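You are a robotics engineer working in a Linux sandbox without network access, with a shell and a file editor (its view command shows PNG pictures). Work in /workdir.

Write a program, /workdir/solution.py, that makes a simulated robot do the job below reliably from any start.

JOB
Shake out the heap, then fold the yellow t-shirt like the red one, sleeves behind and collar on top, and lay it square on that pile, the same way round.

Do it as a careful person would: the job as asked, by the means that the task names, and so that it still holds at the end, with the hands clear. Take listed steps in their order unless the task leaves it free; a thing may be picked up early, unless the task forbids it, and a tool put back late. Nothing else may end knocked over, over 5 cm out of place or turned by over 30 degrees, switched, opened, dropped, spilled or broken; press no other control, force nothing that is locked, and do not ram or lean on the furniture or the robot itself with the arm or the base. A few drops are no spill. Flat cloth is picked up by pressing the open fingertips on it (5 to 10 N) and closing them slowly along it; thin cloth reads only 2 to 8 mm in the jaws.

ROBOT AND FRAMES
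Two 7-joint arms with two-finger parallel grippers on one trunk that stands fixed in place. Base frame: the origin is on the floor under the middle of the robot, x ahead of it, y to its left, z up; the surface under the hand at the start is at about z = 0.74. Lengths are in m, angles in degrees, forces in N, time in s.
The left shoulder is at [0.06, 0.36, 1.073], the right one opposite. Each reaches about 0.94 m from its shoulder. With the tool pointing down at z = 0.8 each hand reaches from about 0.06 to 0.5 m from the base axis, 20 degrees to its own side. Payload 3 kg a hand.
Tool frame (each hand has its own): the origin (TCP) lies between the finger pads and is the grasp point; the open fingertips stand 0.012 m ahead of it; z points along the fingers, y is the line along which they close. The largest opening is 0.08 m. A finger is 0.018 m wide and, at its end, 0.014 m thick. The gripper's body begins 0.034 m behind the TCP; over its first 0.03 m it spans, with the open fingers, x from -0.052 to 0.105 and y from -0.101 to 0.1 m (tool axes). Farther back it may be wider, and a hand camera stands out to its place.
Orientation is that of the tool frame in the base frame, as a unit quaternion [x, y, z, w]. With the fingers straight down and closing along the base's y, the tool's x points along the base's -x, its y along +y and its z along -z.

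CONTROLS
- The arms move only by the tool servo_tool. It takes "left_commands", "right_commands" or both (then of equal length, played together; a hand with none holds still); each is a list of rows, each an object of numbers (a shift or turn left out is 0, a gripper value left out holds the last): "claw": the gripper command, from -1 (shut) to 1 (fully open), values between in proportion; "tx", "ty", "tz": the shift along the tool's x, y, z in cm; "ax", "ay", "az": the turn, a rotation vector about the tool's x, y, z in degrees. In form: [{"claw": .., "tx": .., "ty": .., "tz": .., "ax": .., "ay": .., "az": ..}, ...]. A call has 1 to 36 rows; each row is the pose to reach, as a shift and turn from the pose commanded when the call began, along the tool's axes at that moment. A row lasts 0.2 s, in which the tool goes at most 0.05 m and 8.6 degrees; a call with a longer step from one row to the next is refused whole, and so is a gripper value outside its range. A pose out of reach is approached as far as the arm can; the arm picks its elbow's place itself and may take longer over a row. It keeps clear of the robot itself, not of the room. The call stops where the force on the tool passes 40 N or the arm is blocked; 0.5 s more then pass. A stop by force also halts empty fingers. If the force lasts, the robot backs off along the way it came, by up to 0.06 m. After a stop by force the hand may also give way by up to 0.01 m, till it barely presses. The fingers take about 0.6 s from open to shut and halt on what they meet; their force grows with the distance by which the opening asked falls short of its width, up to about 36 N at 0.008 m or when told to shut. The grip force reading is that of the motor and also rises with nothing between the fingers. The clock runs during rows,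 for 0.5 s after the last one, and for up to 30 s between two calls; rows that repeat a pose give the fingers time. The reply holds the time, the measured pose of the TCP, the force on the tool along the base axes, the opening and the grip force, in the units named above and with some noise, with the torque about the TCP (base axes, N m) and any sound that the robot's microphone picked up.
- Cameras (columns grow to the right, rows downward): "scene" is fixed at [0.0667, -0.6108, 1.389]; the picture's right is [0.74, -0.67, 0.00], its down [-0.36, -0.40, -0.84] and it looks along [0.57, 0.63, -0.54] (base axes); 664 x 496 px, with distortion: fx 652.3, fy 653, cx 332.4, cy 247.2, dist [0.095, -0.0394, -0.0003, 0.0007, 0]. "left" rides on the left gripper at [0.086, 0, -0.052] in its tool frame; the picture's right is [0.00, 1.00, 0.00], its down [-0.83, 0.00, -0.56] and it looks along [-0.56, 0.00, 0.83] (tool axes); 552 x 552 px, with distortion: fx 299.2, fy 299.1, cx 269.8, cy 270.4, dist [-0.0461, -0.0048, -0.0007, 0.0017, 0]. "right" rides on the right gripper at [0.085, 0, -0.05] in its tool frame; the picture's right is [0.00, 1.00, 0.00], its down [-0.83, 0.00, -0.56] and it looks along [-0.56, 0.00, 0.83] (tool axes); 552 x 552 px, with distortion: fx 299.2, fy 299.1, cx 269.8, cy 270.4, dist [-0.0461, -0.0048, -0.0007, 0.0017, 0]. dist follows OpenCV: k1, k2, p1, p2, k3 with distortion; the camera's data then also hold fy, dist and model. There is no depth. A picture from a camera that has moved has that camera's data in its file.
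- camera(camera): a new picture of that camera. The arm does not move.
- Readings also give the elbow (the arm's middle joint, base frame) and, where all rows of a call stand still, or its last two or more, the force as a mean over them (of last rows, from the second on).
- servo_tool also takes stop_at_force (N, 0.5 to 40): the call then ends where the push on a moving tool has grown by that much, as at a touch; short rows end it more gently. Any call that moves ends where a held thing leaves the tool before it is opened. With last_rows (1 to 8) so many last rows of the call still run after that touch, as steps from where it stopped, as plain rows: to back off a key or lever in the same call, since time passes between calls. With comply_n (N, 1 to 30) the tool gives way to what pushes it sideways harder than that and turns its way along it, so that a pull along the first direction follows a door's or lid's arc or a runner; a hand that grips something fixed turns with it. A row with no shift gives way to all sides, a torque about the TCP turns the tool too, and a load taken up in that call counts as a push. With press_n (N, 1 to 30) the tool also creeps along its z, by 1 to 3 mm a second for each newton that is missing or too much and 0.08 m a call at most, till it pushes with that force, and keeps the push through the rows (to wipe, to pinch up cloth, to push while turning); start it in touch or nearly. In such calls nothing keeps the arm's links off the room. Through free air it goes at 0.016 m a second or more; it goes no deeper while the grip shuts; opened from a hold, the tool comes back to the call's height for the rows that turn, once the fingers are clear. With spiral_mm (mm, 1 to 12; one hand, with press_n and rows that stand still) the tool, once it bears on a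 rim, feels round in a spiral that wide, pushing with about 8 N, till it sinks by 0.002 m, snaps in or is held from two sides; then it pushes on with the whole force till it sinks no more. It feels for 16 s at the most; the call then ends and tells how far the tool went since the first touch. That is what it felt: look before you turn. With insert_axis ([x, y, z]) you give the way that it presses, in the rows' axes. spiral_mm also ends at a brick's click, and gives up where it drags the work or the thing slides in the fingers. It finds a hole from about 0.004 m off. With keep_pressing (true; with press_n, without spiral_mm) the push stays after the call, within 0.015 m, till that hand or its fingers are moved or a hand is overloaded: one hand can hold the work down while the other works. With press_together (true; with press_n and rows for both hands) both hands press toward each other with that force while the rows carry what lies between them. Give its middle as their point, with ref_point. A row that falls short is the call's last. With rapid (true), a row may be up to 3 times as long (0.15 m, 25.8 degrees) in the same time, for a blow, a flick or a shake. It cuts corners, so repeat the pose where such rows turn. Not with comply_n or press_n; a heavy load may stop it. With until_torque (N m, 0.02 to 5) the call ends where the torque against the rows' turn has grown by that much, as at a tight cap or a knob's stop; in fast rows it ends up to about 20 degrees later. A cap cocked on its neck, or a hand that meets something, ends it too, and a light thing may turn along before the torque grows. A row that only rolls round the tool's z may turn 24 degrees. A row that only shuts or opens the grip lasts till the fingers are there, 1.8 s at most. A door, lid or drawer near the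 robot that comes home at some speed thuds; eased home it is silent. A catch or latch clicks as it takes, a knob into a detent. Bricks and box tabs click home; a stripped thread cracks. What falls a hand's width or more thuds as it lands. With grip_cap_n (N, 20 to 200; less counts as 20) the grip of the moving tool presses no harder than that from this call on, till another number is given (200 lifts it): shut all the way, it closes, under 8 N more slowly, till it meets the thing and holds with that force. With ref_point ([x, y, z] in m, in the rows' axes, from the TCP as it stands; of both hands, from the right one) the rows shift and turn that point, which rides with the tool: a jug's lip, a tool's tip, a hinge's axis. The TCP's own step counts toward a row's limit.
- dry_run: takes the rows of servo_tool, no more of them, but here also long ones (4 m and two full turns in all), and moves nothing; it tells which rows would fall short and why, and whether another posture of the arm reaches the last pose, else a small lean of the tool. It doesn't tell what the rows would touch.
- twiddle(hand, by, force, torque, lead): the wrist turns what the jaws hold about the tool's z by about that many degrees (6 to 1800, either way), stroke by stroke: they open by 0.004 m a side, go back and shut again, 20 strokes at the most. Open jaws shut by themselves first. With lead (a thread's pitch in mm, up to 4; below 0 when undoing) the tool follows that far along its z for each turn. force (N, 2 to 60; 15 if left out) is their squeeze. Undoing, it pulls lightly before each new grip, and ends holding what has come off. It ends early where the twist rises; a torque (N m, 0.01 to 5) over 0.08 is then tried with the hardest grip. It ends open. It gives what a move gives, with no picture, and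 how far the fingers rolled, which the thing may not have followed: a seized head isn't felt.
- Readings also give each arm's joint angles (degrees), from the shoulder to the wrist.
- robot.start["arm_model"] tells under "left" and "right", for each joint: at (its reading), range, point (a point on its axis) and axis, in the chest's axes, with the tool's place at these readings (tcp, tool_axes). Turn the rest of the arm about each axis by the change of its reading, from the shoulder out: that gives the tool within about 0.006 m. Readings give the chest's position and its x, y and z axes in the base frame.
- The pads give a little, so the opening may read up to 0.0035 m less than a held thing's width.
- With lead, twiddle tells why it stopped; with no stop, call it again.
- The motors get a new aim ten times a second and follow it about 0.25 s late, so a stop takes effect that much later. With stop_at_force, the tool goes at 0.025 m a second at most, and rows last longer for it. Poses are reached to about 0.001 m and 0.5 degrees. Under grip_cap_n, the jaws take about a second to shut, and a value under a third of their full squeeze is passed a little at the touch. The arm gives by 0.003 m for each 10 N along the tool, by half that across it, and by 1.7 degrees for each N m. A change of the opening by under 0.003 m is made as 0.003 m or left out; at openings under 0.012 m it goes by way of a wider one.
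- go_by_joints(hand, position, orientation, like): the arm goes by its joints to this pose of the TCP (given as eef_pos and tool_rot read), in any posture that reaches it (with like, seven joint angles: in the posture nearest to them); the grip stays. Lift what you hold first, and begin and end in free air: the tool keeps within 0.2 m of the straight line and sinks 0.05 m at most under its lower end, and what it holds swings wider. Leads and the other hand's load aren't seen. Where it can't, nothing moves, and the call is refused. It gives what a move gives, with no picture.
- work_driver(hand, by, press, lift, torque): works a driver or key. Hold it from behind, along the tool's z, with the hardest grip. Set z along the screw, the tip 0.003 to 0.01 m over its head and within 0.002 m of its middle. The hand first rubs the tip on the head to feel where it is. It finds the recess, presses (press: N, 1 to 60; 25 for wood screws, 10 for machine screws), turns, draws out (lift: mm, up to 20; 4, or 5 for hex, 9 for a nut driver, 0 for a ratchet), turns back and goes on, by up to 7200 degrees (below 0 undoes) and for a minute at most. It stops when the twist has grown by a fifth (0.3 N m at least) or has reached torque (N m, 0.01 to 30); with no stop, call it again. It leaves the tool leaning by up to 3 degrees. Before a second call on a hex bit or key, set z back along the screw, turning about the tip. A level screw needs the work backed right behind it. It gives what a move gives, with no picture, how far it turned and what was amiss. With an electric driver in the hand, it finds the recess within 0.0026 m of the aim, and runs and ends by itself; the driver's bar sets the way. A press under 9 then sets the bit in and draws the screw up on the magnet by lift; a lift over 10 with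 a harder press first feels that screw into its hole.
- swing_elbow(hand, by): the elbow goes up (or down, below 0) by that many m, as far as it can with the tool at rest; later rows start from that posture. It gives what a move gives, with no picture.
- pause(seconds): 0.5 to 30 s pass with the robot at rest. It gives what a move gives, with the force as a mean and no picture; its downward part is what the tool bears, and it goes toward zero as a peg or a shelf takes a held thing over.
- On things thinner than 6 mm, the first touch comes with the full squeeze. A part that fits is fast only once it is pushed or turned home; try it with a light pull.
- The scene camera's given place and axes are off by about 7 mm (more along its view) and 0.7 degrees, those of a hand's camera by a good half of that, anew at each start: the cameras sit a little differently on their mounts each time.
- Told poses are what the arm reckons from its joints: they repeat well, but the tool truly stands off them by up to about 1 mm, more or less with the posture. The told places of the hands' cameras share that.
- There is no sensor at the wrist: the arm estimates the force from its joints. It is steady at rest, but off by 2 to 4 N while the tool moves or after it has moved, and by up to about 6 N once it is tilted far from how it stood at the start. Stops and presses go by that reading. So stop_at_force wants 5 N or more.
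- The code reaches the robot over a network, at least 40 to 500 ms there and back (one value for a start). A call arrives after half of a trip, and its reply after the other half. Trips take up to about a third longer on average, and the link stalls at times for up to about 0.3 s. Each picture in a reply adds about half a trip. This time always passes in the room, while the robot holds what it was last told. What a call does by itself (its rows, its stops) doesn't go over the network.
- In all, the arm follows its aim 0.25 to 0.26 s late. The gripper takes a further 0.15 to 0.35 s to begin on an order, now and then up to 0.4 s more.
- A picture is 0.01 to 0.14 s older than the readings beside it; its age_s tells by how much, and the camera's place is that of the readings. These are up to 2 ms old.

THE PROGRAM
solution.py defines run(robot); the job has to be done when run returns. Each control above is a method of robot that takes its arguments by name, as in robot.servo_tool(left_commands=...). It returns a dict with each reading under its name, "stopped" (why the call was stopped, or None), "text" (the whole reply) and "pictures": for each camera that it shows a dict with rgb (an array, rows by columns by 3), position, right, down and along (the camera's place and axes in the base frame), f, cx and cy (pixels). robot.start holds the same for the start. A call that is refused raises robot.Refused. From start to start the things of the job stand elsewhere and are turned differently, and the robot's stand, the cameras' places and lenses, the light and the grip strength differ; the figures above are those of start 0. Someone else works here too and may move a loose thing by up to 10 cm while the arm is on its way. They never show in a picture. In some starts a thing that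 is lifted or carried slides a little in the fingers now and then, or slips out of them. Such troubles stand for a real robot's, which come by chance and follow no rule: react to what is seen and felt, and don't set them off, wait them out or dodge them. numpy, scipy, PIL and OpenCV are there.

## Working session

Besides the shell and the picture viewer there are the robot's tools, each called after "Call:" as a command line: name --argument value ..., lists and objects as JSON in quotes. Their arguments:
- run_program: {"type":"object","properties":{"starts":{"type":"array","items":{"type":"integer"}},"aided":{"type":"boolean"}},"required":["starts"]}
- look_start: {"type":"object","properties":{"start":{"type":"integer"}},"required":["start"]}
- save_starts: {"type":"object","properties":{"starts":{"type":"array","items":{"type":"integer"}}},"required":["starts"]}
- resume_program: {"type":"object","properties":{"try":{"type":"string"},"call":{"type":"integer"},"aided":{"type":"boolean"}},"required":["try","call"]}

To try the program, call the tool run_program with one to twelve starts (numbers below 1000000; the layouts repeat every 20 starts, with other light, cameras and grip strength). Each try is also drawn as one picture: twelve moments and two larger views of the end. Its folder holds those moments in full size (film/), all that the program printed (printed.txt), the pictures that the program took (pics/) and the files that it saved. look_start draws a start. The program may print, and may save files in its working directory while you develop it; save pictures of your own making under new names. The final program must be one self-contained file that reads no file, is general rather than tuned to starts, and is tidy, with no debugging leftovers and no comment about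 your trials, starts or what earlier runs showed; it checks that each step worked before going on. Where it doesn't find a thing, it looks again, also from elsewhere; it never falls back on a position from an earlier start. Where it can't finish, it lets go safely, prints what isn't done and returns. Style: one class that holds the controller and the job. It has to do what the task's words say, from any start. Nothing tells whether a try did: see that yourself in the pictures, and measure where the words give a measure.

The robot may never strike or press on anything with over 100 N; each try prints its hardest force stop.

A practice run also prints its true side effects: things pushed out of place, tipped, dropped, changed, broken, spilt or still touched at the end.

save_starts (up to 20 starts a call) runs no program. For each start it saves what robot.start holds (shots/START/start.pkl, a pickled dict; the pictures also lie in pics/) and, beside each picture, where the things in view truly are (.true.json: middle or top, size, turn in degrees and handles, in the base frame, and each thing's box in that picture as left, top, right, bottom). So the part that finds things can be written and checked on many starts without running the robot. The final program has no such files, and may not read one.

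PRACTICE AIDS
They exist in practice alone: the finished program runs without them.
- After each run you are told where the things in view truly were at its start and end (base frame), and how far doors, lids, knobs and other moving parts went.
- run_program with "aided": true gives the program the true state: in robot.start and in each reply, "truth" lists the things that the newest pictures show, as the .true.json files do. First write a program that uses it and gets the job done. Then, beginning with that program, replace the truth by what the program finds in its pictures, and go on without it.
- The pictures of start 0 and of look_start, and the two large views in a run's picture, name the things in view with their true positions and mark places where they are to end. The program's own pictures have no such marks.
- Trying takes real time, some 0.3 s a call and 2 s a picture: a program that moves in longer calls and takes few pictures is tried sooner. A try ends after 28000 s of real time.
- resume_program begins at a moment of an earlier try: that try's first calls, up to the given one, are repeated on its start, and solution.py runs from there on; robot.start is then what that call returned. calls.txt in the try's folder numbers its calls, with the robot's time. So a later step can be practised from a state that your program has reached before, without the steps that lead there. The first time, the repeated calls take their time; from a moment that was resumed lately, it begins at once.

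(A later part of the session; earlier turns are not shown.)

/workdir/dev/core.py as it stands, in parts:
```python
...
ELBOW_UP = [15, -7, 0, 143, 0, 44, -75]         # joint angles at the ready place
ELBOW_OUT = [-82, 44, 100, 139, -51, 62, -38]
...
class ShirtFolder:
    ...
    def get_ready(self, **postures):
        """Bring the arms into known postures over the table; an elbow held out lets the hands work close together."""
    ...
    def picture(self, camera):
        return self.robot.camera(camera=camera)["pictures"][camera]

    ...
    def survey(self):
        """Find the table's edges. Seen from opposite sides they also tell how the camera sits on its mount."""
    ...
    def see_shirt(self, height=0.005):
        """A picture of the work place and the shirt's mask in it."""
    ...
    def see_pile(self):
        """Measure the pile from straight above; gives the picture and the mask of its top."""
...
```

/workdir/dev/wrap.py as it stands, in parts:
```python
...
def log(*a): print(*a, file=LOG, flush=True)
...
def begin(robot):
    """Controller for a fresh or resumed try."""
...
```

```bash
cd /workdir; sed -n 1,420p dev/core.py
```

```text
"""Shake out a heaped yellow t-shirt, fold it and lay it square on the pile of folded ones."""
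import cv2
import numpy as np
from scipy.interpolate import CubicHermiteSpline
from scipy.ndimage import gaussian_filter1d
from scipy.spatial.transform import Rotation
from scipy.stats import trim_mean

HANDS = ("left", "right")
SIDE = {"left": 1.0, "right": -1.0}
OPEN, SHUT = 1.0, -1.0
TABLE_Z = 0.74
PILE_HEIGHT = 0.042
PACKET_HEIGHT = 0.022
CELL = 0.002                    # m per cell of the top-down map
MAP_X, MAP_Y = (0.12, 1.04), (-0.90, 0.50)
HAND_RIM = [(x, side * y, -0.05) for x, y in ((-0.052, 0.06), (-0.035, 0.102), (0.035, 0.102), (0.115, 0.025))
            for side in (1, -1)]
ELBOW_UP = [15, -7, 0, 143, 0, 44, -75]         # joint angles at the ready place
ELBOW_OUT = [-82, 44, 100, 139, -51, 62, -38]


def norm(v):
    return float(np.linalg.norm(v))


def unit(v):
    return np.asarray(v, float) / max(norm(v), 1e-9)


def across(v):
    """The plane vector v turned a quarter turn to the left."""
    return np.array([-v[1], v[0]])


def heading(v):
    return float(np.degrees(np.arctan2(v[1], v[0])))


def direction(degrees):
    return np.array([np.cos(np.radians(degrees)), np.sin(np.radians(degrees))])


def wrap(degrees, about=0.0, period=360.0):
    return (degrees - about + period / 2) % period - period / 2 + about


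class ShirtFolder:
    """Controller and job. A step that fails raises RuntimeError; heights count from the table."""

    def __init__(self, robot):
        self.robot = robot
        self.state = dict(robot.start)
        chest = np.array(robot.start["chest position"])
        self.shoulder = {h: chest + robot.start["arm_model"][h]["point"][0] for h in HANDS}
        self.yaw = {h: 0.0 for h in HANDS}
        self.lean = {h: np.zeros(2) for h in HANDS}
        self.grid = np.stack(np.meshgrid(np.arange(*MAP_X, CELL), np.arange(*MAP_Y, CELL), indexing="ij"), -1)
        self.near = self.far = self.left = self.middle = self.on_table = None
        self.camera_error = np.zeros(3)
        self.doubted = None                                 # a mask that a closer look did not bear out
        self.pile = self.home = self.pile_size = None       # the pile's and its home's (centre, heading)
        self.stacked = False

    # ------------------------------------------------------------------ motion

    @staticmethod
    def attitude(yaw, lean):
        """Fingers down, turned by yaw about the vertical, their tips then leant along a plane vector (degrees)."""
        return (Rotation.from_rotvec([lean[1], -lean[0], 0.0], degrees=True)
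                * Rotation.from_euler("z", yaw, degrees=True) * Rotation.from_quat([0, 1, 0, 0]))

    @staticmethod
    def claw(opening):
        return opening / 0.04 - 1.0

    @staticmethod
    def over(point, height):
        return np.array([point[0], point[1], TABLE_Z + height])

    def place(self, hand):
        return np.array(self.state[hand + "_eef_pos"])

    def holds(self, hand):
        return 0.0012 < self.state[hand + "_finger_gap"] < 0.02

    def lean_to_reach(self, hand, point, lean=(0.0, 0.0), most=40):
        """The lean nearest to the wished one that keeps the wrist within the arm's range, or None."""
        out = unit(point[:2] - self.shoulder[hand][:2])
        for extra in sorted(range(-most, most + 1), key=abs):
            trial = np.asarray(lean) + extra * out
            cos, sin = direction(norm(trial))
            axis = np.r_[unit(trial) * sin, -cos]
            arm = point - 0.207 * axis - self.shoulder[hand]
            if 0.235 < np.hypot(arm @ axis, norm(arm - (arm @ axis) * axis) - 0.088) < 0.705:
                return trial
        return None

    def into_wall(self, pose):
        """How far a hand at a pose would reach into the wall, or into the door that stands out beside the table."""
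        if self.far is None:
            return 0.0
        rim = pose[:3] + self.attitude(pose[3], pose[4:]).apply(HAND_RIM)
        wall = self.far - np.interp(rim[:, 1] - self.left, [0.015, 0.04, 0.10], [0.008, 0.125, 0.16])
        return max(0.0, float((rim[:, 0] - wall).max()))

    @staticmethod
    def between(start, goal, step):
        """Evenly spaced poses after start up to goal; both hold x, y, z, yaw and lean for each hand."""
        turn = 160.0 * step if step < 0.05 else 22.0
        rows = max(max(norm(change[:3]) / step, norm(change[3:]) / turn) for change in goal - start)
        count = max(1, int(np.ceil(rows - 1e-6)))
        return [start + (goal - start) * i / count for i in range(1, count + 1)]

    def move(self, ways, step=0.11, settle=1, **options):
        """Lead the hands together through waypoints (dicts with any of at, yaw, lean and claw)."""
        hands = list(ways)
        wish = last = np.array([np.r_[self.place(h), self.yaw[h], self.lean[h]] for h in hands])
        rows = []
        for k in range(max(map(len, ways.values()))):
            points = [way[min(k, len(way) - 1)] for way in ways.values()]
            goal = np.array([np.r_[point.get("at", old[:3]), point.get("yaw", old[3]), point.get("lean", old[4:])]
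                             for point, old in zip(points, wish)])
            for poses in self.between(wish, goal, step):
                for hand, pose in zip(hands, poses):
                    lean = self.lean_to_reach(hand, pose[:3], pose[4:])
                    if lean is not None:
                        pose[4:] = lean
                    pose[0] -= self.into_wall(pose)
                rows += [(part, [point.get("claw") for point in points]) for part in self.between(last, poses, step)]
                last = poses
            wish = goal
        rows += rows[-1:] * settle
        if step >= 0.05:
            options["rapid"] = True
        return all(self.play(hands, rows[first:first + 36], options) for first in range(0, len(rows), 36))

    def go(self, ways, **options):
        if not self.move(ways, **options):
            raise RuntimeError("a move was cut short")

    def play(self, hands, rows, options):
        """One servo call through poses given in the base frame; tells whether it ran to its end."""
        commands = {}
        for i, hand in enumerate(hands):
            back = Rotation.from_quat(self.state[hand + "_tool_rot"]).inv()
            commands[hand + "_commands"] = []
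            for poses, claws in rows:
                shift = back.apply(poses[i, :3] - self.place(hand)) * 100.0
                turn = (back * self.attitude(poses[i, 3], poses[i, 4:])).as_rotvec(degrees=True)
                row = dict(zip(("tx", "ty", "tz", "ax", "ay", "az"), map(float, [*shift, *turn])))
                if claws[i] is not None:
                    row["claw"] = float(claws[i])
                commands[hand + "_commands"].append(row)
        reply = self.robot.servo_tool(**commands, **options)
        self.state.update(reply)
        for i, hand in enumerate(hands):
            self.read_attitude(hand, [poses[i] for poses, _ in rows])
        return not reply["stopped"] and "out of reach" not in reply["text"]

    def read_attitude(self, hand, path):
        """Yaw and lean from the measured orientation, the yaw counted on from the nearest pose of the path."""
        measured = Rotation.from_quat(self.state[hand + "_tool_rot"])
        axis = measured.apply([0, 0, 1])
        self.lean[hand] = unit(axis[:2]) * np.degrees(np.arccos(np.clip(-axis[2], -1, 1)))
        yaw = heading((measured.inv() * self.attitude(0.0, self.lean[hand])).apply([1, 0, 0]))
        nearest = min(path[::-1], key=lambda pose: norm(pose[:3] - self.place(hand)) + abs(wrap(pose[3] - yaw)) / 500)
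        self.yaw[hand] = wrap(yaw, nearest[3])

    @staticmethod
    def rest(hand):
        return dict(at=[0.38, SIDE[hand] * 0.42, 1.10], yaw=-SIDE[hand] * 45.0, lean=(0, 0), claw=OPEN)

    def get_ready(self, **postures):
        """Bring the arms into known postures over the table; an elbow held out lets the hands work close together."""
        ready = {h: dict(at=[0.5, SIDE[h] * 0.24, 0.97], yaw=-SIDE[h] * 90.0, lean=(0, 0)) for h in postures}
        self.go({h: [pose] for h, pose in ready.items()})
        for hand, joints in postures.items():
            if np.abs(np.subtract(self.state[hand + "_joint angles"], joints)).max() > 15:
                orientation = self.attitude(ready[hand]["yaw"], (0, 0)).as_quat().tolist()
                self.state.update(self.robot.go_by_joints(hand=hand, position=ready[hand]["at"],
                                                          orientation=orientation, like=joints))

    # -------------------------------------------------------------- perception

    def picture(self, camera):
        return self.robot.camera(camera=camera)["pictures"][camera]

    def look(self, point, height, facing=1):
        """A picture of the right hand's camera from over a point, facing ahead (1) or back (-1)."""
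        rise = self.place("right")
        rise[2] = max(rise[2], TABLE_Z + 0.2)
        view = dict(at=self.over(point, height), yaw=90.0 - 90.0 * facing, lean=(-15 * facing, 0), claw=OPEN)
        self.go({"left": [self.rest("left")], "right": [dict(at=rise), view]})
        picture = self.picture("right")
        return {**picture, "position": picture["position"] - facing * self.camera_error}

    def overview(self, shift=(0.0, 0.0)):
        return self.look(np.array([min(self.near + 0.24, 0.57), self.middle - 0.04]) + shift, 0.49)

    def top_view(self, picture, height, grid=None):
        """The picture laid onto a level plane; black where it shows nothing."""
        grid = self.grid if grid is None else grid
        offset = np.concatenate([grid, np.full(grid.shape[:2] + (1,), TABLE_Z + height)], -1) - picture["position"]
        depth = np.maximum(offset @ picture["along"], 1e-3)
        x, y = offset @ picture["right"] / depth, offset @ picture["down"] / depth
        k1, k2, p1, p2, k3 = picture.get("dist", np.zeros(5))
        r2 = np.minimum(x * x + y * y, 3.0)
        radial = 1 + r2 * (k1 + r2 * (k2 + r2 * k3))
        column = picture["f"] * (x * radial + 2 * p1 * x * y + p2 * (r2 + 2 * x * x)) + picture["cx"]
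        row = picture.get("fy", picture["f"]) * (y * radial + p1 * (r2 + 2 * y * y) + 2 * p2 * x * y) + picture["cy"]
        view = cv2.remap(picture["rgb"], column.astype(np.float32), row.astype(np.float32), cv2.INTER_LINEAR)
        return view.astype(np.float32)

    def colours(self, picture, height):
        """Top-down masks of the green mat and of yellow and red cloth."""
        r, g, b = np.moveaxis(cv2.GaussianBlur(self.top_view(picture, height), (0, 0), 0.6) + 1.0, -1, 0)
        lit = r + g + b > 60
        return dict(green=lit & (g > 1.1 * r) & (g > 0.9 * b),
                    yellow=lit & (r > 0.97 * g) & (g > 0.58 * r) & (b < 0.62 * g),
                    red=lit & (g < 0.55 * r) & (b > 0.6 * g) & (b < 0.7 * r))

    @staticmethod
    def largest(mask, opening=3):
        """The largest connected piece of a mask, without holes."""
        mask = cv2.morphologyEx(mask.astype(np.uint8), cv2.MORPH_OPEN, np.ones((opening, opening), np.uint8))
        outlines, _ = cv2.findContours(mask, cv2.RETR_EXTERNAL, cv2.CHAIN_APPROX_NONE)
        piece = np.zeros_like(mask)
        if outlines:
            cv2.drawContours(piece, [max(outlines, key=cv2.contourArea)], -1, 1, -1)
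        return piece.astype(bool)

    def outline(self, mask):
        """Points along the rim of a mask, running with the mask on their left."""
        outlines, _ = cv2.findContours(mask.astype(np.uint8), cv2.RETR_EXTERNAL, cv2.CHAIN_APPROX_NONE)
        cells = max(outlines, key=len)[:, 0]
        rim = self.grid[cells[:, 1], cells[:, 0]]
        return rim if cv2.contourArea(rim.astype(np.float32), True) > 0 else rim[::-1]

    def sides(self, mask, origin, axis, stations):
        """The right and left limits of a mask at these distances along an axis."""
        offset = self.grid[mask] - origin
        slices = [(offset @ across(axis))[np.abs(offset @ axis - station) < 0.003] for station in stations]
        return np.array([(part.min(), part.max()) if len(part) else (0.0, 0.0) for part in slices])

    def oblong(self, mask):
        """Centre, heading, length and the widths along it of a roughly rectangular mask that lies along x."""
        points = self.grid[mask]
        centre, _, angle = cv2.minAreaRect(points.astype(np.float32))
        centre, angle = np.array(centre), wrap(angle, 0.0, 90.0)
        for _ in range(2):
            axis = direction(angle)
            along = (points - centre) @ axis
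            stations = np.linspace(along.min() + 0.04, along.max() - 0.04, 15)
            limits = self.sides(mask, centre, axis, stations)
            slope, offset = np.polyfit(stations, limits.mean(1), 1)
            centre = centre + offset * across(axis) + (along.min() + along.max()) / 2 * axis
            angle += np.degrees(np.arctan(slope))
        return dict(centre=centre, heading=angle, length=float(np.ptp(along)), widths=limits[:, 1] - limits[:, 0])

    def seam(self, picture, line, depths, height):
        """The contrast of a dark seam that runs beside a line, between two distances to its left."""
        along = np.gradient(line, axis=0)
        normal = across(along.T).T / (np.linalg.norm(along, axis=1, keepdims=True) + 1e-9)
        depth = np.arange(depths[0] - 0.004, depths[1] + 0.0045, 0.001)
        shade = np.log(self.top_view(picture, height, line[:, None] + normal[:, None] * depth[:, None])[..., 1] + 5)
        parts = np.array([part.mean(0) for part in np.array_split(shade, 7)])
        return float(np.median((np.minimum(parts[:, :-8], parts[:, 8:]) - parts[:, 4:-4]).max(1)))

    def table_edges(self, picture):
        """The near, left and far edge of the mat, or None."""
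        mat = self.largest(self.colours(picture, 0.0)["green"], 5)
        if mat.sum() * CELL ** 2 < 0.12:
            return None
        x, y = self.grid[..., 0], self.grid[..., 1]
        columns = np.abs(y[0] - picture["position"][1] - 0.05) < 0.12
        rows = np.abs(x[:, 0] - picture["position"][0] - 0.04) < 0.08
        return np.array([trim_mean(edge, 0.3) for edge in (np.where(mat, x, 9.0).min(0)[columns],
                                                           np.where(mat, y, -9.0).max(1)[rows],
                                                           np.where(mat, x, -9.0).max(0)[columns])])

    def survey(self):
        """Find the table's edges. Seen from opposite sides they also tell how the camera sits on its mount."""
        for x, y in ((0.45, -0.10), (0.40, -0.05), (0.48, -0.20)):
            back, ahead = (self.table_edges(self.look((x + 0.07 * facing, y), 0.49, facing)) for facing in (-1, 1))
            if back is not None and ahead is not None and norm((ahead - back)[:2]) < 0.05:
                break
        else:
            raise RuntimeError("the table is not in sight")
        self.camera_error[:2] = (ahead - back)[:2] / 2
        self.near, self.left, self.far = ahead - self.camera_error[[0, 1, 0]]
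        self.middle = min(self.left - 0.235, 0.0)
        x, y = self.grid[..., 0], self.grid[..., 1]
        self.on_table = (x > self.near - 0.07) & (x < self.far - 0.01) & (y < self.left + 0.03)

    def shirt_mask(self, picture, height):
        return self.largest(self.colours(picture, height)["yellow"] & self.on_table, 4)

    def see_shirt(self, height=0.005):
        """A picture of the work place and the shirt's mask in it."""
        for shift in ((0.0, 0.0), (-0.05, 0.08), (0.0, -0.3)):
            picture = self.overview(shift)
            mask = self.shirt_mask(picture, height)
            if mask.sum() * CELL ** 2 > 0.012:
                return picture, mask
        raise RuntimeError("the yellow shirt is not in sight")

    def pile_top(self):
        """The colour and the height of what lies uppermost on the pile."""
        return ("yellow", PILE_HEIGHT + PACKET_HEIGHT) if self.stacked else ("red", PILE_HEIGHT)

    def see_pile(self):
        """Measure the pile from straight above; gives the picture and the mask of its top."""
        colour, height = self.pile_top()
        elsewhere = [(self.near + 0.17, self.middle - y) for y in (0.45, 0.1, 0.65)]
        point = self.pile[0] if self.pile else elsewhere.pop(0)
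        for _ in range(6):
            picture = self.look(point, 0.36)
            mask = self.largest(self.colours(picture, height)[colour] & self.on_table, 5)
            if mask.sum() * CELL ** 2 > 0.005:
                top = self.oblong(mask)
                if norm(top["centre"] - point) < 0.09 and top["length"] > 0.17:
                    self.pile = (top["centre"], top["heading"])
                    self.pile_size = self.pile_size or (top["length"], float(np.median(top["widths"])))
                    return picture, mask
                point = top["centre"]
            elif elsewhere:
                point = elsewhere.pop(0)
        raise RuntimeError("the pile is not in sight")

    def has_moved(self, hand, mask, colour, height, point, radius):
        """Whether the hand's camera shows the place round a point otherwise than the mask has it.

        A mask that has come out the same again after such a doubt is trusted.
        """
        if self.doubted is not None and (mask & self.doubted).sum() > 0.85 * (mask | self.doubted).sum():
            self.doubted = None
            return False
        masks = self.colours(self.picture(hand), height)
        seen = (np.linalg.norm(self.grid - point, axis=-1) < radius) & (masks[colour] | masks["green"])
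        moved = seen.sum() > 100 and (masks[colour] == mask)[seen].mean() < 0.75
        self.doubted = mask if moved else None
        return moved

    def corners(self, mask):
        """Convex corners of the outline, each with its place, its way inward and its sharpness from 0 to 1."""
        rim = self.outline(mask)
        arms = [np.roll(rim, shift, 0) - rim for shift in (12, -12)]
        inward = sum(arm / (np.linalg.norm(arm, axis=1, keepdims=True) + 1e-9) for arm in arms) / 2
        convex = (across(arms[1].T).T * arms[0]).sum(1) > 0
        sharp = np.linalg.norm(inward, axis=1) * convex
        found = []
        for i in np.argsort(-sharp):
            if sharp[i] > 0.25 and all(norm(rim[i] - other["at"]) > 0.03 for other in found):
                found.append(dict(at=rim[i], inward=unit(inward[i]), sharp=float(sharp[i]), index=i))
        return found or [dict(at=rim[0], inward=unit(rim.mean(0) - rim[0]), sharp=0.0, index=0)]

    def find_hem(self, picture, mask, corners):
        """The two corners between which a straight edge with the hem's stitching runs, or None."""
        rim = self.outline(mask)
        best, hem = 0.05, None
        for a in corners:
            for b in corners:
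                edge = np.roll(rim, -a["index"], 0)[:(b["index"] - a["index"]) % len(rim) + 1]
                chord = b["at"] - a["at"]
                if 0.25 < norm(chord) < 0.36 and np.abs((edge - a["at"]) @ across(unit(chord))).max() < 0.03:
                    line = gaussian_filter1d(edge, 4, axis=0, mode="nearest")[10:-10]
                    score = self.seam(picture, line, (0.008, 0.023), 0.005) * min(a["sharp"], b["sharp"], 0.6) / 0.6
                    if score > best:
                        best, hem = score, [a, b]
        return hem

    def neck_points(self, mask, origin, axis):
        """The two ends of the collar, which stand out at the end of the mask that the axis points away from."""
        rim = self.outline(mask)
        along, aside = (rim - origin) @ axis, (rim - origin) @ across(axis)
        return [rim[np.argmin(np.where(np.abs(aside - 0.05 * side) < 0.035, along, np.inf))] for side in (1, -1)]

    def flat_shirt(self, mask):
        """Neck, axis and length of a shirt that lies flat in the work place with its collar near, or None."""
        points = self.grid[mask]
        body = points[np.abs(points[:, 0] - points[:, 0].max() + 0.07) < 0.03].mean(0)
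        neck = np.array([points[:, 0].min(), points[points[:, 0] < points[:, 0].min() + 0.06, 1].mean()])
        neck = np.mean(self.neck_points(mask, neck, unit(body - neck)), axis=0)
        axis = unit(body - neck)
        length = float(np.percentile((points - neck) @ axis, 99.5))
        body = self.sides(mask, neck, axis, np.linspace(0.22, length - 0.03, 6)) * [-1, 1]
        sleeves = self.sides(mask, neck, axis, np.linspace(0.09, 0.16, 4)) * [-1, 1]
        collar = self.sides(mask, neck, axis, [0.012]) * [-1, 1]
        flat = (0.405 < length < 0.46 and np.abs(body - 0.158).max() < 0.017 and collar.max() < 0.11
                and sleeves.min() > 0.145 and sleeves.max() < 0.27)
        placed = abs(heading(axis)) < 8 and abs(neck[1] - self.middle) < 0.05 and -0.012 < neck[0] - self.near < 0.045
        return dict(neck=neck, axis=axis, length=length) if flat and placed else None

    def neckline(self, picture, neck, axis, height):
        """The contrast of the deep front neckline below a collar; the axis points down the shirt."""
        cos, sin = direction(np.linspace(-55, 55, 70))
        arc = neck + np.outer(0.06 * sin, across(axis)) - np.outer(0.065 * (1 - cos), axis)
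        return max(self.seam(picture, arc + depth * axis + aside * across(axis), (-0.004, 0.004), height)
                   for depth in np.arange(0.056, 0.081, 0.004) for aside in (-0.005, 0.0, 0.005))

    # ---------------------------------------------------------------- gripping

    def pinch(self, grips, mask, opening, thickness=0.005):
        """Press the open fingertips on the cloth and shut them; tells whether all hands hold it.

        A grip has at, yaw, lean and draw, the way that the jaws' middle goes while they shut.
        """
        if len(grips) == 2:
            self.get_ready(left=ELBOW_UP, right=ELBOW_OUT)
        claw = self.claw(opening)
        centre = np.mean([grip["at"] for grip in grips.values()], axis=0)
        ways = {h: [self.rest(h)] for h in HANDS}
        for hand, grip in grips.items():
            apart = 0.03 * unit(grip["at"] - centre)
            ways[hand] = [dict(at=self.over(grip["at"] + apart, 0.18), yaw=grip["yaw"], lean=grip["lean"], claw=claw),
                          dict(at=self.over(grip["at"], thickness + 0.07)),
                          dict(at=self.over(grip["at"], thickness + 0.025))]
        self.go(ways)
        hand = next(iter(grips))
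```

```bash
cd /workdir; sed -n 420,783p dev/core.py
```

```text
        hand = next(iter(grips))
        if self.has_moved(hand, mask, "yellow", thickness, grips[hand]["at"], 0.045):
            self.go({h: [dict(at=self.place(h) + [0, 0, 0.1])] for h in grips})
            return False
        commands = {}
        for hand, grip in grips.items():
            draw = Rotation.from_quat(self.state[hand + "_tool_rot"]).inv().apply([*grip["draw"], 0.0]) * 100.0
            commands[hand + "_commands"] = [dict(claw=claw)] * 11 + [
                dict(claw=claw + (SHUT - claw) * min(1.0, (i + 1) / 5), az=0.3 * (-1) ** i,
                     tx=draw[0] * min(1.0, i / 5) + 0.03 * (-1) ** i, ty=draw[1] * min(1.0, i / 5)) for i in range(8)]
        self.state.update(self.robot.servo_tool(**commands, press_n=8))
        if all(self.holds(h) for h in grips):
            return True
        self.let_go(grips)
        return False

    @staticmethod
    def edge_grip(edge, inward, inset, opening, yaw, lean=(0.0, 0.0)):
        """A grip whose inner finger stays put while the outer one sweeps the cloth's edge up to it."""
        return dict(at=edge + inward * (inset - opening / 2), yaw=yaw, lean=lean, draw=inward * (opening / 2 - 0.002))

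    def let_go(self, hands, wipe=(0.0, 0.0), opening=0.034):
        """Open the fingers, stroke the cloth's edge down along the plane vector wipe, and rise."""
        path = ((0, 0.001), (0, 0.002), (0, 0.003), (0.5, 0.003), (1, 0.008), (1, 0.05), (1, 0.12))
        self.move({h: [dict(at=self.place(h) + np.r_[share * np.asarray(wipe), rise], claw=self.claw(opening))
                       for share, rise in path] for h in hands}, step=0.048, settle=0)

    def put_down(self):
        """Lower whatever the fingers are shut on to the table, clear of its edges, and let it go."""
        hands = [h for h in HANDS if self.state[h + "_finger_gap"] < 0.02]
        if hands:
            ways = {}
            for hand in hands:
                x, y, z = self.place(hand)
                spot = (np.clip(x, self.near + 0.2, self.near + 0.4), np.clip(y, self.middle - 0.2, self.middle + 0.17))
                ways[hand] = [dict(at=[*spot, max(z, TABLE_Z + 0.15)]), dict(at=self.over(spot, 0.08), lean=(0, 0))]
            self.move(ways, step=0.048)
            self.let_go(hands)

    # --------------------------------------------------------------- spreading

    def carry(self, hands, stations, span, **options):
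        """Move the hands as the ends of a level line through stations: its middle, height and heading."""
        return self.move({h: [dict(at=self.over((x, y) + SIDE[h] * span / 2 * direction(line), height),
                                   yaw=line - 90.0 - SIDE[h] * 90.0, lean=(0, 0))
                              for x, y, height, line in stations] for h in hands}, **options)

    def pull_taut(self, station, widest):
        """Part the hands till the cloth between them pulls; gives the span at which it just hangs straight."""
        free = self.carry(HANDS, [station], widest, step=0.01, settle=0, stop_at_force=6)
        return norm(self.place("left") - self.place("right")) - (0.0 if free else 0.012)

    def spread(self, points, mask, lay, thickness=0.005):
        """Take the cloth at a point for each hand, pull it taut, shake it and lay it down dragging.

        Held by the hem it is laid "outward" or, after a quarter turn, "sideways"; held anywhere else, "inward".
        Gives where the hands let go, or None.
        """
        hands = list(points)
        chord = points["left"] - points["right"] if len(hands) == 2 else np.array([0.0, 0.3])
        line, span = wrap(heading(chord), 90.0), norm(chord)
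        grips = {h: dict(at=points[h], yaw=line - 90.0 - SIDE[h] * 90.0, lean=(0, 0), draw=(0, 0)) for h in hands}
        if not self.pinch(grips, mask, 0.04, thickness):
            return None
        x, y = self.near + 0.2, self.middle
        start = np.mean([points[h] - SIDE[h] * chord / 2 for h in hands], axis=0)
        ok = self.carry(hands, np.linspace([*start, 0.12, line], [x, y, 0.43, 90.0], 4), span - 0.005, step=0.08, settle=0)
        if ok and len(hands) == 2:
            span = self.pull_taut((x, y, 0.43, 90.0), 0.5 if lay == "inward" else 0.305)
        ok = ok and self.carry(hands, [(x, y, z, 90.0) for z in (0.51, 0.40, 0.51, 0.40, 0.45)], span, step=0.14, settle=0)
        if lay == "inward":
            wipe, y = (0.0, 0.0), min(y, self.left - 0.03 - span / 2)
            stations = [(self.near + ahead, y, z, 90.0) for ahead, z in ((0.40, 0.43), (0.39, 0.37), (0.12, 0.07), (0.06, 0.03))]
        elif lay == "outward":
            wipe, first = (0.03, 0.0), max(self.near - 0.06, 0.23)
            stations = [(first, y, 0.41, 90.0), (first, y, 0.33, 90.0),
                        (self.near + 0.315, y, 0.07, 90.0), (self.near + 0.415, y, 0.024, 90.0)]
        else:
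            wipe, x = (0.0, 0.03), min(self.near + 0.24, 0.56)
            stations = [*np.linspace([x, y, 0.45, 90.0], [x, -0.21, 0.42, 180.0], 4),
                        (x, -0.08, 0.08, 180.0), (x, 0.0, 0.024, 180.0)]
        if not (ok and self.carry(hands, stations, span, step=0.07)):
            self.put_down()
            return None
        released = [self.place(h)[:2] for h in hands]
        self.let_go(hands, wipe, 0.04)
        return released

    def can_take(self, hand, point):
        inside = self.near + 0.012 < point[0] < self.far - 0.1
        clear = point[1] > self.middle - (0.24 if point[0] > self.near + 0.25 else 0.36)
        return inside and clear and self.lean_to_reach(hand, self.over(point, 0.014), most=18) is not None

    def arms_pass(self, points):
        """Whether each hand keeps to its own side of the other arm."""
        for hand, other in (HANDS, HANDS[::-1]):
            arm, offset = points[other] - self.shoulder[other][:2], points[hand] - self.shoulder[other][:2]
            if offset @ arm < arm @ arm and SIDE[hand] * offset @ across(unit(arm)) < 0.07:
                return False
        return norm(points["left"] - points["right"]) > 0.16

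    def share_out(self, pair, inset, line=90.0):
        """Give each hand one of two corners, so that from right to left they lie about along line; None if out of reach."""
        spots = sorted((corner["at"] + inset * corner["inward"] for corner in pair), key=lambda at: -at @ direction(line))
        for hands in (HANDS, HANDS[::-1]):
            points = {h: spots[hands.index(h)] for h in HANDS}
            if self.arms_pass(points) and all(self.can_take(h, at) for h, at in points.items()):
                return points
        return None

    def guess_grips(self, corners, inset, released):
        """Corners that are likely to open the cloth: far apart, and one of them far from where it was held last."""
        def promise(pair):
            hung = max(abs(corner["at"][0] - released[0][0]) for corner in pair) if released else 0.0
            return norm(pair[0]["at"] - pair[1]["at"]) + 0.05 * sum(corner["sharp"] for corner in pair) + 2.0 * hung

        pairs = sorted(((a, b) for i, a in enumerate(corners) for b in corners[:i]), key=promise, reverse=True)
        return next(filter(None, (self.share_out(pair, inset) for pair in pairs[:4])), None)

    def single_grip(self, mask, corners, inset):
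        """The most outlying corner that a hand can take, or else the cloth's nearest part."""
        points = self.grid[mask]
        centre = points.mean(0)
        spots = [corner["at"] + inset * corner["inward"] for corner in corners]
        spots.sort(key=lambda at: -norm(at - centre))
        spots.append(points[np.argmin(np.linalg.norm(points - (self.near + 0.2, self.middle), axis=1))])
        for at in spots:
            hand = "left" if at[1] > self.middle else "right"
            if self.can_take(hand, at):
                return {hand: at}
        raise RuntimeError("the yellow shirt is out of reach")

    def lay_flat(self):
        """Spread the shirt till it lies flat on its front, the collar toward the robot."""
        released, last, misses = None, "inward", 0
        for _ in range(16):
            picture, mask = self.see_shirt()
            shirt = self.flat_shirt(mask)
            if shirt:
                neck = shirt["neck"] + 0.05 * shirt["axis"]
                if self.neckline(self.look(neck, 0.26), shirt["neck"], shirt["axis"], 0.005) < 0.033:
                    return shirt
                released = [shirt["neck"] + shirt["length"] * shirt["axis"] + side * across(shirt["axis"])
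                            for side in (0.16, -0.16)]
            corners = self.corners(mask)
            hem = self.find_hem(picture, mask, corners)
            if not hem and (shirt or last != "inward"):
                hem = [max(corners, key=lambda corner: 0.03 * corner["sharp"] - norm(corner["at"] - at)) for at in released]
                if max(norm(corner["at"] - at) for corner, at in zip(hem, released)) > 0.06:
                    hem = None
            inset = 0.022 + 0.008 * min(misses, 2)
            points = hem and self.share_out(hem, inset, 0.0 if last == "sideways" else 90.0)
            lay = "inward" if not points else "sideways" if shirt else "outward"
            points = points or self.guess_grips(corners, inset, released)
            if not points or misses > 2:
                points, lay = self.single_grip(mask, corners, inset), "inward"
            try:
                result = self.spread(points, mask, lay)
            except RuntimeError:
                result = None
            if result:
                released, last, misses = result, lay, 0
            else:
                misses += 1
        raise RuntimeError("the shirt does not come to lie flat")

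    # ----------------------------------------------------------------- folding

    def flap(self, folds, mask, inset, rise, end, lean=0.0, thickness=0.005):
        """Carry edges of the cloth in an arc to their targets. folds: hand -> (edge, target, yaw)."""
        opening = inset + 0.005
        ways, grips = {}, {}
        for hand, (edge, target, yaw) in folds.items():
            way, radius = unit(target - edge), norm(target - edge) / 2 - inset
            grips[hand] = self.edge_grip(edge, way, inset, opening, yaw, (0.0, -SIDE[hand] * lean))
            ways[hand] = [dict(at=self.over((edge + target) / 2 - way * radius * direction(angle)[0],
                                            0.016 + end * angle / 180 + rise * radius * direction(angle)[1]),
                               lean=grips[hand]["lean"]) for angle in range(30, 181, 30)]
        if self.pinch(grips, mask, opening, thickness):
            self.go(ways, step=0.045 if len(folds) == 2 else 0.03)
            if not all(self.holds(h) for h in folds):
                raise RuntimeError("the cloth slipped out of the fingers")
            self.let_go(folds, 0.04 * way, 0.03)

    def fold_sides(self, shirt):
        """Fold both sides in over the back, first at the hem and then at the sleeves."""
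        neck, axis = shirt["neck"], shirt["axis"]
        half = self.pile_size[1] / 2 + 0.008
        for stations, aim in (([shirt["length"] - 0.04], shirt["length"] - 0.04), (np.linspace(0.135, 0.145, 2), 0.11)):
            for _ in range(4):
                _, mask = self.see_shirt()
                if norm(np.mean(self.neck_points(mask, neck, axis), axis=0) - neck) > 0.025:
                    raise RuntimeError("the shirt has shifted")
                limits = self.sides(mask, neck, axis, stations)
                reach = {"left": limits[:, 1], "right": -limits[:, 0]}
                hands = [h for h in HANDS if reach[h].max() > half + 0.045]
                if not hands:
                    break
                for hand in hands:
                    out, width = SIDE[hand] * across(axis), reach[hand].max() - 0.003
                    edge = neck + stations[reach[hand].argmax()] * axis + width * out
                    target = neck + aim * axis + (2 * half - width) * out
                    self.flap({hand: (edge, target, heading(axis))}, mask, 0.03, 0.85, 0.012)
            else:
                raise RuntimeError("the sides do not stay folded")

    def like_pile(self, shape, slack):
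        """Whether a folded shape has about the pile's width all along."""
        excess = shape["widths"] - self.pile_size[1]
        return -0.008 - slack < np.median(excess) < 0.03 + slack and np.ptp(excess) < 0.03 + slack

    def fold_across(self, slack):
        """Carry the collar end over the hem, which brings the front up."""
        for _ in range(4):
            picture, mask = self.see_shirt(0.012)
            shape = self.oblong(mask)
            if not self.like_pile(shape, slack):
                raise RuntimeError("the fold is not as wide as the pile")
            if shape["length"] < 0.39:
                return self.check_packet(picture, slack)
            axis = direction(shape["heading"])
            half = shape["length"] / 2 * axis
            folds = {h: (shape["centre"] - half + 0.015 * axis + SIDE[h] * 0.072 * across(axis),
                         shape["centre"] + half + 0.012 * axis + SIDE[h] * 0.074 * across(axis),
                         shape["heading"] - SIDE[h] * 90.0) for h in HANDS}
            self.flap(folds, mask, 0.036, 0.6, 0.018, lean=8.0, thickness=0.008)
        raise RuntimeError("the collar end cannot be picked up")

    def check_packet(self, picture, slack):
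        """Measure the folded shirt, and make sure that it has the pile's size and shows its collar."""
        height = PACKET_HEIGHT + PILE_HEIGHT * self.stacked
        mask = self.shirt_mask(picture, height)
        packet = self.oblong(mask)
        if not (self.like_pile(packet, slack) and -0.01 - slack < packet["length"] - self.pile_size[0] < 0.035 + slack):
            raise RuntimeError("the folded shirt has not the size of the pile")
        down = -direction(packet["heading"])
        neck = np.mean(self.neck_points(mask, packet["centre"], down), axis=0)
        packet["collar"] = self.neckline(picture, neck, down, height)
        return packet

    # ---------------------------------------------------------------- stacking

    def push_pose(self, centre, angle, side, gap, height):
        """The right hand with its open fingertips beside the pile, to push it to the left (1) or the right (-1)."""
        way, lean = side * across(direction(angle)), 12.0 if side > 0 else 27.0
        cos, sin = direction(lean)
        behind = self.pile_size[1] / 2 + 0.011 + gap + 0.009 * cos + 0.012 * sin
        return dict(at=self.over(centre - behind * way, height + 0.012 * cos + 0.009 * sin),
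                    yaw=angle - side * 90.0, lean=lean * way, claw=OPEN)

    def push_pile(self, mask, goal, angle):
        """Steer the pile to a place, always pushing square to its side."""
        (start, turned), side = self.pile, np.sign(goal[1] - self.pile[0][1])
        ends = sorted([(start[1], start[0], turned), (goal[1], goal[0], angle)])
        y, x, angles = np.transpose(ends)
        course = CubicHermiteSpline(y, x, -np.tan(np.radians(angles)))
        poses = [(np.array([course(at), at]), -np.degrees(np.arctan(course(at, 1))))
                 for at in np.linspace(start[1], goal[1], 2 + int(abs(goal[1] - start[1]) / 0.04))]
        self.go({"right": [self.push_pose(*poses[0], side, 0.025, height) for height in (0.18, 0.075)]})
        if self.has_moved("right", mask, *self.pile_top(), start, 0.15):
            return
        self.home = self.home or self.pile
        if self.move({"right": [self.push_pose(*poses[0], side, gap, 0.002) for gap in (0.025, 0.008)]}, step=0.018, settle=0):
            self.move({"right": [self.push_pose(*pose, side, 0.0, 0.002) for pose in poses[1:]]}, step=0.016)
        back = np.r_[-side * across(direction(self.yaw["right"] + side * 90.0)), 0.0]
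        self.pile = (self.place("right")[:2] - 0.11 * back[:2], angle)
        self.go({"right": [dict(at=self.place("right") + 0.02 * back + [0, 0, 0.01]),
                           dict(at=self.place("right") + 0.03 * back + [0, 0, 0.15])]}, step=0.048, settle=0)

    def slide_pile(self, goal, angle, tolerance, run_up):
        """Slide the pile to a place; where it is too near to be steered, it is first backed off by run_up."""
        self.get_ready(right=ELBOW_UP)
        for _ in range(8):
            picture, mask = self.see_pile()
            miss, turn = np.abs(goal - self.pile[0]), abs(angle - self.pile[1])
            if miss.max() < tolerance and turn < 300.0 * tolerance:
                return picture
            if miss[1] > 3.0 * miss[0] + 0.005 * turn:
                self.push_pile(mask, goal, angle)
            else:
                self.push_pile(mask, goal + (0.0, run_up), angle)
        raise RuntimeError("the pile does not slide to its place")

    def fetch_pile(self, packet):
        """Slide the pile in front of the folded shirt, where both hands reach it."""
        goal = packet["centre"] - (packet["length"] / 2 + 0.165) * direction(packet["heading"])
        self.slide_pile(np.array([max(goal[0], self.near + 0.055), goal[1]]), packet["heading"], 0.022, -0.22)

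    def return_pile(self):
        if self.home:
            self.slide_pile(*self.home, 0.025, 0.22)
            self.home = None

    def stack(self):
        """Take the folded shirt by the corners of its fold and draw it onto the pile."""
        for _ in range(3):
            picture, mask = self.see_shirt(0.015)
            packet = self.oblong(mask)
            axis = direction(packet["heading"])
            fold = packet["centre"] - packet["length"] / 2 * axis
            grips = {h: self.edge_grip(fold + SIDE[h] * 0.072 * across(axis), axis, 0.028, 0.036,
                                       packet["heading"] - SIDE[h] * 90.0, (0.0, -SIDE[h] * 8.0)) for h in HANDS}
            if self.pinch(grips, mask, 0.036, 0.012):
                break
        else:
            raise RuntimeError("the folded shirt cannot be picked up")
        pile = self.oblong(self.largest(self.colours(picture, PILE_HEIGHT)["red"] & self.on_table, 5))
        way = direction(pile["heading"])
        end = pile["centre"] - (packet["length"] / 2 - 0.014) * way
        half = norm(self.place("left") - self.place("right")) / 2 + 0.002
        self.go({h: [dict(at=self.place(h) + [0.0, 0.0, 0.05]), dict(at=self.place(h) + [-0.02, 0.0, 0.085])]
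                 + [dict(at=self.over(end + ahead * way + SIDE[h] * half * across(way), PILE_HEIGHT + height),
                         yaw=pile["heading"] - SIDE[h] * 90.0, lean=grips[h]["lean"])
                    for ahead, height in ((0.10, 0.065), (0.042, 0.05), (0.0, 0.026))] for h in HANDS}, step=0.03)
        self.let_go(HANDS, opening=0.04)
        self.stacked = True
        return pile

    def check_stack(self, pile, slack):
        packet = self.check_packet(self.look(pile["centre"], 0.36), slack)
        if np.abs(packet["centre"] - pile["centre"]).max() > 0.018 + slack or abs(packet["heading"] - pile["heading"]) > 8:
            raise RuntimeError("the shirt does not lie square on the pile")

    def take_off(self):
        """Lift a badly laid shirt from the pile, back to the work place."""
        for _ in range(3):
            _, mask = self.see_pile()
            if self.spread({"right": self.pile[0]}, mask, "inward", self.pile_top()[1]):
                self.stacked = False
                return
        raise RuntimeError("the shirt lies badly on the pile")

    # --------------------------------------------------------------------- job

    def attempt(self, slack):
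        """One go at the whole job; the pile ends where it stood in any case."""
        try:
            if self.stacked:
                self.take_off()
            self.fold_sides(self.lay_flat())
            self.fetch_pile(self.fold_across(slack))
            self.check_stack(self.stack(), slack)
        finally:
            self.put_down()
            self.return_pile()

    def do_job(self):
        for slack in (0.02, 0.02, 0.02):
            try:
                if self.pile_size is None:
                    self.survey()
                    self.see_pile()
                self.attempt(slack)
                print("Done: the yellow t-shirt lies folded on the pile.")
                break
            except (RuntimeError, self.robot.Refused) as trouble:
                print("Trouble:", trouble)
        else:
            print("Not done: the yellow t-shirt does not lie neatly folded on the pile.")
        self.move({h: [dict(at=self.place(h) + [0, 0, 0.03]), self.rest(h)] for h in HANDS})


def run(robot):
    ShirtFolder(robot).do_job()
```

```bash
cd /workdir; cat dev/wrap.py; cat dev/b.sh; cat dev/mock2.py; cat dev/off.py; cat dev/ov.py
```

```text
import time, pickle, traceback, inspect
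LOG = open('log.txt', 'w')
def log(*a): print(*a, file=LOG, flush=True)
def short(v):
    if isinstance(v, dict): return '{' + ' '.join(f'{k}={short(x)}' for k, x in v.items() if k not in ('rgb', 'inward', 'index')) + '}' if 'rgb' not in v else 'pic'
    if isinstance(v, np.ndarray): return 'mask' if v.size > 40 else str(np.round(v, 3).tolist()).replace(' ', '')
    if isinstance(v, (list, tuple)): return '[' + ','.join(map(short, v)) + ']'
    if isinstance(v, float): return f'{v:.3f}'
    return str(v)
LIMIT = 400
class Late(BaseException): pass
class Proxy:
    def __init__(s, r):
        s.r = r; s.start = r.start; s.Refused = r.Refused; s.t0 = time.time(); s.truth = r.start.get('truth'); s.n = 0; s.late = False; s.shots = []
    def shirt(s):
        for o in (s.truth or []):
            if 'yellow' in o['name']: return o
    def __getattr__(s, name):
        def f(**k):
            who = [fr.function for fr in inspect.stack(0)[1:12] if fr.function not in ('play', 'move', 'go', 'picture', 'carry', 'run', '<module>', '<genexpr>', 'traced', 'overview', 'do_job', 'attempt', '_run_code', '_run_module_as_main')][:3]
            if s.late: raise Late()
            try: rep = getattr(s.r, name)(**k)
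            except s.r.Refused as e: log('REFUSED', who, e); raise
            s.n += 1
            s.late = rep.get('time', 0) > LIMIT
            if rep.get('truth'): s.truth = rep['truth']
            if name == 'camera':
                c = k['camera']; o = s.shirt()
                s.shots.append(dict(n=s.n, cam=c, who=who, pic={a: b for a, b in rep['pictures'][c].items() if a != 'rgb'}, truth=s.truth))
                pickle.dump(s.shots, open('shots.pkl', 'wb'))
                log(s.n, 'CAM', len(s.shots), c, '/'.join(who), *([o['lies_open'], 'top', o['top_z'], o['own_corners'], o['neck']] if o else []))
            elif 'time' in rep:
                odd = [l[:200] for l in rep['text'].split('\n') if any(w in l for w in ('reach', 'sound', 'short', 'left the', 'thud'))]
                log(s.n, '/'.join(who), f"t={rep['time']} r={time.time()-s.t0:.0f}", *[f"{h[0].upper()}{np.round(rep[h+'_eef_pos'],3).tolist()} F{rep[h+'_contact_force']} g{rep[h+'_finger_gap']*1000:.1f} j{rep.get(h+'_joint angles',[0]*7)[0]:.0f},{rep.get(h+'_joint angles',[0]*7)[4]:.0f}".replace(', ', ',') for h in HANDS if name != 'servo_tool' or h + '_commands' in k], ('STOP ' + rep['stopped'][:130]) if rep['stopped'] else '', *odd)
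            return rep
        return f
def trace(name):
    g = getattr(ShirtFolder, name)
    def traced(self, *a, **k):
        try: r = g(self, *a, **k)
        except RuntimeError as e: log('  !', name, e); raise
        log('  =', name, short([x for x in a if isinstance(x, str)] or ''), short([self.near, self.far, self.left, self.camera_error] if name == 'survey' else r)) if name != 'has_moved' or r else 0; return r
    setattr(ShirtFolder, name, traced)
for _n in 'survey oblong has_moved find_hem flat_shirt neckline spread pull_taut lay_flat fold_sides fold_across fetch_pile stack check_stack return_pile check_packet'.split():
    if hasattr(ShirtFolder, _n): trace(_n)
def begin(robot):
    """Controller for a fresh or resumed try."""
    st = robot.start
    if 'arm_model' not in st:
        st['arm_model'] = {h: dict(point=[[0.06, 0.36 * SIDE[h], 0.0]]) for h in HANDS}
    st.setdefault('chest position', [0, 0, 1.073])
    px = Proxy(robot); f = ShirtFolder(px)
    for h in HANDS:
        f.read_attitude(h, [np.r_[f.place(h), -SIDE[h] * 60.0, 0, 0]])
    return px, f
def run(robot):
    px, f = begin(robot)
    try: f.do_job()
    except Late: print('dev time limit')
#!/bin/bash
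cat /workdir/dev/core.py /workdir/dev/wrap.py - > /workdir/solution.py
"""Scripted world: polygons change as the program acts; checks for Python errors, row limits and reach."""
import sys,os,numpy as np,cv2
sys.path.insert(0,'/workdir/dev')
from kin import Kin
os.makedirs('/tmp/mock',exist_ok=True); os.chdir('/tmp/mock')
exec(compile(open('/workdir/solution.py').read(),'solution.py','exec'))
near,left=float(sys.argv[1]),float(sys.argv[2]); mid=min(left-.235,0)
m=Kin(0,near+.57,left,0.05); W=dict(stage=0,pile=np.array([near+.165,float(sys.argv[3])]),h=10.)
def draw():
    t=np.full((1200,1600,3),120,np.uint8)
    def poly(P,c,th=0):
        P=np.array([[(0.6-y)*1000,(1.2-x)*1000] for x,y in P]).astype('i4')
        cv2.polylines(t,[P],False,c,th) if th else cv2.fillPoly(t,[P],c)
    poly([(near,left),(near+.57,left),(near+.57,-1),(near,-1)],(100,160,120))
    u=direction(W['h']); v=across(u); k=1.1
    poly([W['pile']+a*.103*k*u+b*.083*k*v for a,b in((1,1),(1,-1),(-1,-1),(-1,1))],(200,70,60))
    Y=(230,180,50); D=(150,110,30); N=np.array([near+.01,mid]); s=W['stage']
    def sym(half): poly([N+p for p in half+[(a,-b) for a,b in half[::-1]]],Y)
    if s==0: poly([(.45,-.05),(.62,-.12),(.58,-.24),(.44,-.15)],Y)
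    elif s==1: sym([(.03,.22),(.1,.16),(.33,.16)]); poly([N+(.315,.16),N+(.315,-.16)],D,2)
    elif s in(2,4):
        sym([(.012,.03),(0,.053),(.05,.16),(.105,.2),(.175,.16),(.43,.16)])
        if s==2: poly([N+(.07-.065*(1-np.cos(a)),.06*np.sin(a)) for a in np.linspace(-1.2,1.2,20)],D,2)
    elif s==3: x=min(near+.24,.56); poly([(x-.16,.02),(x+.16,.02),(x+.16,-.2),(x-.2,-.25)],Y)
    elif s in(5,6): sym([(.012,.03),(0,.053),(.05,.16),(.105,.2),(.175,.16),(.43,.09)]) if s==6 else sym([(.012,.03),(0,.053),(.05,.16),(.105,.2),(.175,.16),(.43,.16)])
    elif s in(7,8): sym([(.012,.03),(0,.053),(.02,.09),(.43,.09)])
    elif s==9: sym([(.23,.09),(.43,.09),(.45,.053),(.44,.03)])
    else: poly([W['pile']+a*.108*k*u+b*.09*k*v for a,b in((1,1),(1,-1),(-1,-1),(-1,1))],Y)
    m.tex=t
draw(); px,f=begin(m)
lg=f.let_go
def let_go(*a,**k): lg(*a,**k); W['stage']+=1; draw()
f.let_go=let_go; f.has_moved=lambda *a:False
pp=f.push_pile
def push(mask,goal,angle): pp(mask,goal,angle); W['pile']=np.array(goal); W['h']=angle; draw()
f.push_pile=push
f.do_job(); print('stage',W['stage'],'time',m.t,'least clearance',m.least)
"""Offline helpers: a controller without a robot and the pictures of a run."""
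import sys,glob,pickle,numpy as np
from PIL import Image
sys.path.insert(0,'/workdir/dev')
from core import *
class _R: start=pickle.load(open('/workdir/shots/0/start.pkl','rb'))
def ctl(near=.26,left=.3):
    f=ShirtFolder(_R); x,y=f.grid[...,0],f.grid[...,1]; f.near=near; f.far=near+.57; f.on_table=(x>near-.07)&(x<near+.6)&(y<left+.03); return f
def shots(run):
    run='/workdir/runs/'+run.replace('_','_start')
    S=pickle.load(open(run+'/shots.pkl','rb')); F=[p for p in sorted(glob.glob(run+'/pics/*.png')) if '/000_' not in p]
    for s,p in zip(S,F):
        s['file']=p; s['pic']={k:(np.array(v) if isinstance(v,list) else v) for k,v in s['pic'].items()}; s['pic']['rgb']=np.array(Image.open(p).convert('RGB'))
        s['shirt']=next((o for o in s['truth'] or [] if 'yellow' in o['name']),None)
    return S
"""ov.py cols res run:pattern... -> montage of the overview pictures (see_shirt etc.) of runs; run[:a-b] picks by position"""
import sys,glob,pickle; sys.path.insert(0,'/workdir/dev')
from om import om
def files(run,want=('see_shirt','check_stack')):
    S=pickle.load(open(run+'/shots.pkl','rb')); F=[p for p in sorted(glob.glob(run+'/pics/*.png')) if '/000_' not in p]
    return [p for s,p in zip(S,F) if any(w in s['who'] for w in want)]
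if __name__=='__main__':
    out=[]
    for a in sys.argv[3:]:
        r,_,sl=a.partition(':'); F=files('/workdir/runs/'+r.replace('_','_start'))
        if sl: lo,hi=sl.split(','); F=F[int(lo) if lo else None:int(hi) if hi else None]
        out+=F
    import os
    om(out,int(sys.argv[1]),float(sys.argv[2])/1000,(0.22,0.86),eval(os.environ.get('YR','(-0.36,0.28)')))
```

```bash
cd /workdir; python - <<'E'
import re
s=open('dev/core.py').read()
s=s.replace('''        half = self.pile_size[1] / 2 + 0.008
        for stations''','''        half = self.pile_size[1] / 2 + 0.008
        self.get_ready(right=ELBOW_UP)
        for stations''')
open('dev/core.py','w').write(s)
E
dev/b.sh <<'E'
def run(robot):
    px, f = begin(robot)
    f.survey(); f.see_pile()
    log('pile', f.pile, f.pile_size, [(o['name'], o.get('middle') or o.get('top'), o.get('turn')) for o in px.truth if 'red' in o['name']])
    f.see_shirt()
    f.get_ready(left=ELBOW_UP, right=ELBOW_OUT)
    log({k: v for k, v in f.state.items() if k not in ('pictures', 'arm_model', 'truth')})
    f.picture('scene')
    f.see_shirt()
    log(f.state['right_joint angles'])
    f.get_ready(right=ELBOW_UP)
    log(f.state['right_joint angles'], f.state['text'])
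E
```

```text
(no output)
```

Call:
run_program --starts '[21,22,27]' --aided true

```text
start 21: the program ran to its end; ended at 35 s after 16 calls; force stops 0; side effects: none; picture: runs/022_start21/film.png
truly, at the start (base frame, m): yellow t-shirt middle [0.53, -0.08, 0.772], its own corners (two of the hem, then the upper outer ends) [[0.451, -0.085, 0.741], [0.523, -0.076, 0.741], [0.579, -0.179, 0.741], [0.475, -0.004, 0.741]], the middle of its top edge [0.614, -0.102, 0.745], 20% lying open; folded red t-shirt middle [0.473, -0.523, 0.771], turned -76.0 degrees; folded blue t-shirt middle [0.483, -0.511, 0.75], turned -79.0 degrees
truly, at the end (base frame, m): yellow t-shirt middle [0.53, -0.08, 0.772], its own corners (two of the hem, then the upper outer ends) [[0.451, -0.085, 0.741], [0.523, -0.076, 0.741], [0.579, -0.179, 0.741], [0.475, -0.004, 0.741]], the middle of its top edge [0.614, -0.102, 0.745], 20% lying open; green washing tub middle [0.761, -0.486, 0.782], turned -90.0 degrees

start 22: the program ran to its end; ended at 29 s after 16 calls; force stops 0; side effects: none; picture: runs/022_start22/film.png
truly, at the start (base frame, m): yellow t-shirt middle [0.48, -0.081, 0.772], its own corners (two of the hem, then the upper outer ends) [[0.401, -0.086, 0.741], [0.473, -0.076, 0.741], [0.529, -0.179, 0.741], [0.425, -0.004, 0.741]], the middle of its top edge [0.564, -0.103, 0.745], 20% lying open; folded red t-shirt middle [0.439, -0.422, 0.771], turned -76.0 degrees; folded blue t-shirt middle [0.449, -0.409, 0.75], turned -78.0 degrees
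truly, at the end (base frame, m): yellow t-shirt middle [0.48, -0.081, 0.772], its own corners (two of the hem, then the upper outer ends) [[0.401, -0.086, 0.741], [0.473, -0.076, 0.741], [0.529, -0.179, 0.741], [0.425, -0.004, 0.741]], the middle of its top edge [0.564, -0.103, 0.745], 20% lying open; folded red t-shirt middle [0.439, -0.422, 0.771], turned -76.0 degrees; folded blue t-shirt middle [0.449, -0.409, 0.75], turned -78.0 degrees; green washing tub middle [0.728, -0.49, 0.782], turned -89.0 degrees

start 27: the program ran to its end; ended at 32 s after 16 calls; force stops 0; side effects: none; picture: runs/022_start27/film.png
truly, at the start (base frame, m): yellow t-shirt middle [0.524, -0.249, 0.772], its own corners (two of the hem, then the upper outer ends) [[0.603, -0.244, 0.741], [0.531, -0.254, 0.741], [0.475, -0.151, 0.741], [0.579, -0.326, 0.741]], the middle of its top edge [0.44, -0.227, 0.745], 20% lying open; folded red t-shirt middle [0.472, -0.563, 0.771], turned -98.0 degrees; folded blue t-shirt middle [0.482, -0.567, 0.75], turned -100.0 degrees
truly, at the end (base frame, m): yellow t-shirt middle [0.524, -0.249, 0.772], its own corners (two of the hem, then the upper outer ends) [[0.603, -0.244, 0.741], [0.531, -0.254, 0.741], [0.475, -0.151, 0.741], [0.579, -0.326, 0.741]], the middle of its top edge [0.44, -0.227, 0.745], 20% lying open; folded red t-shirt middle [0.472, -0.563, 0.771], turned -98.0 degrees; folded blue t-shirt middle [0.482, -0.567, 0.75], turned -100.0 degrees
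truly, parts that move: light switch rocker turns from -7 (shut) to 7 (open) degrees: 7 at the start, 7 to 7 on the way, 7 at the end
```

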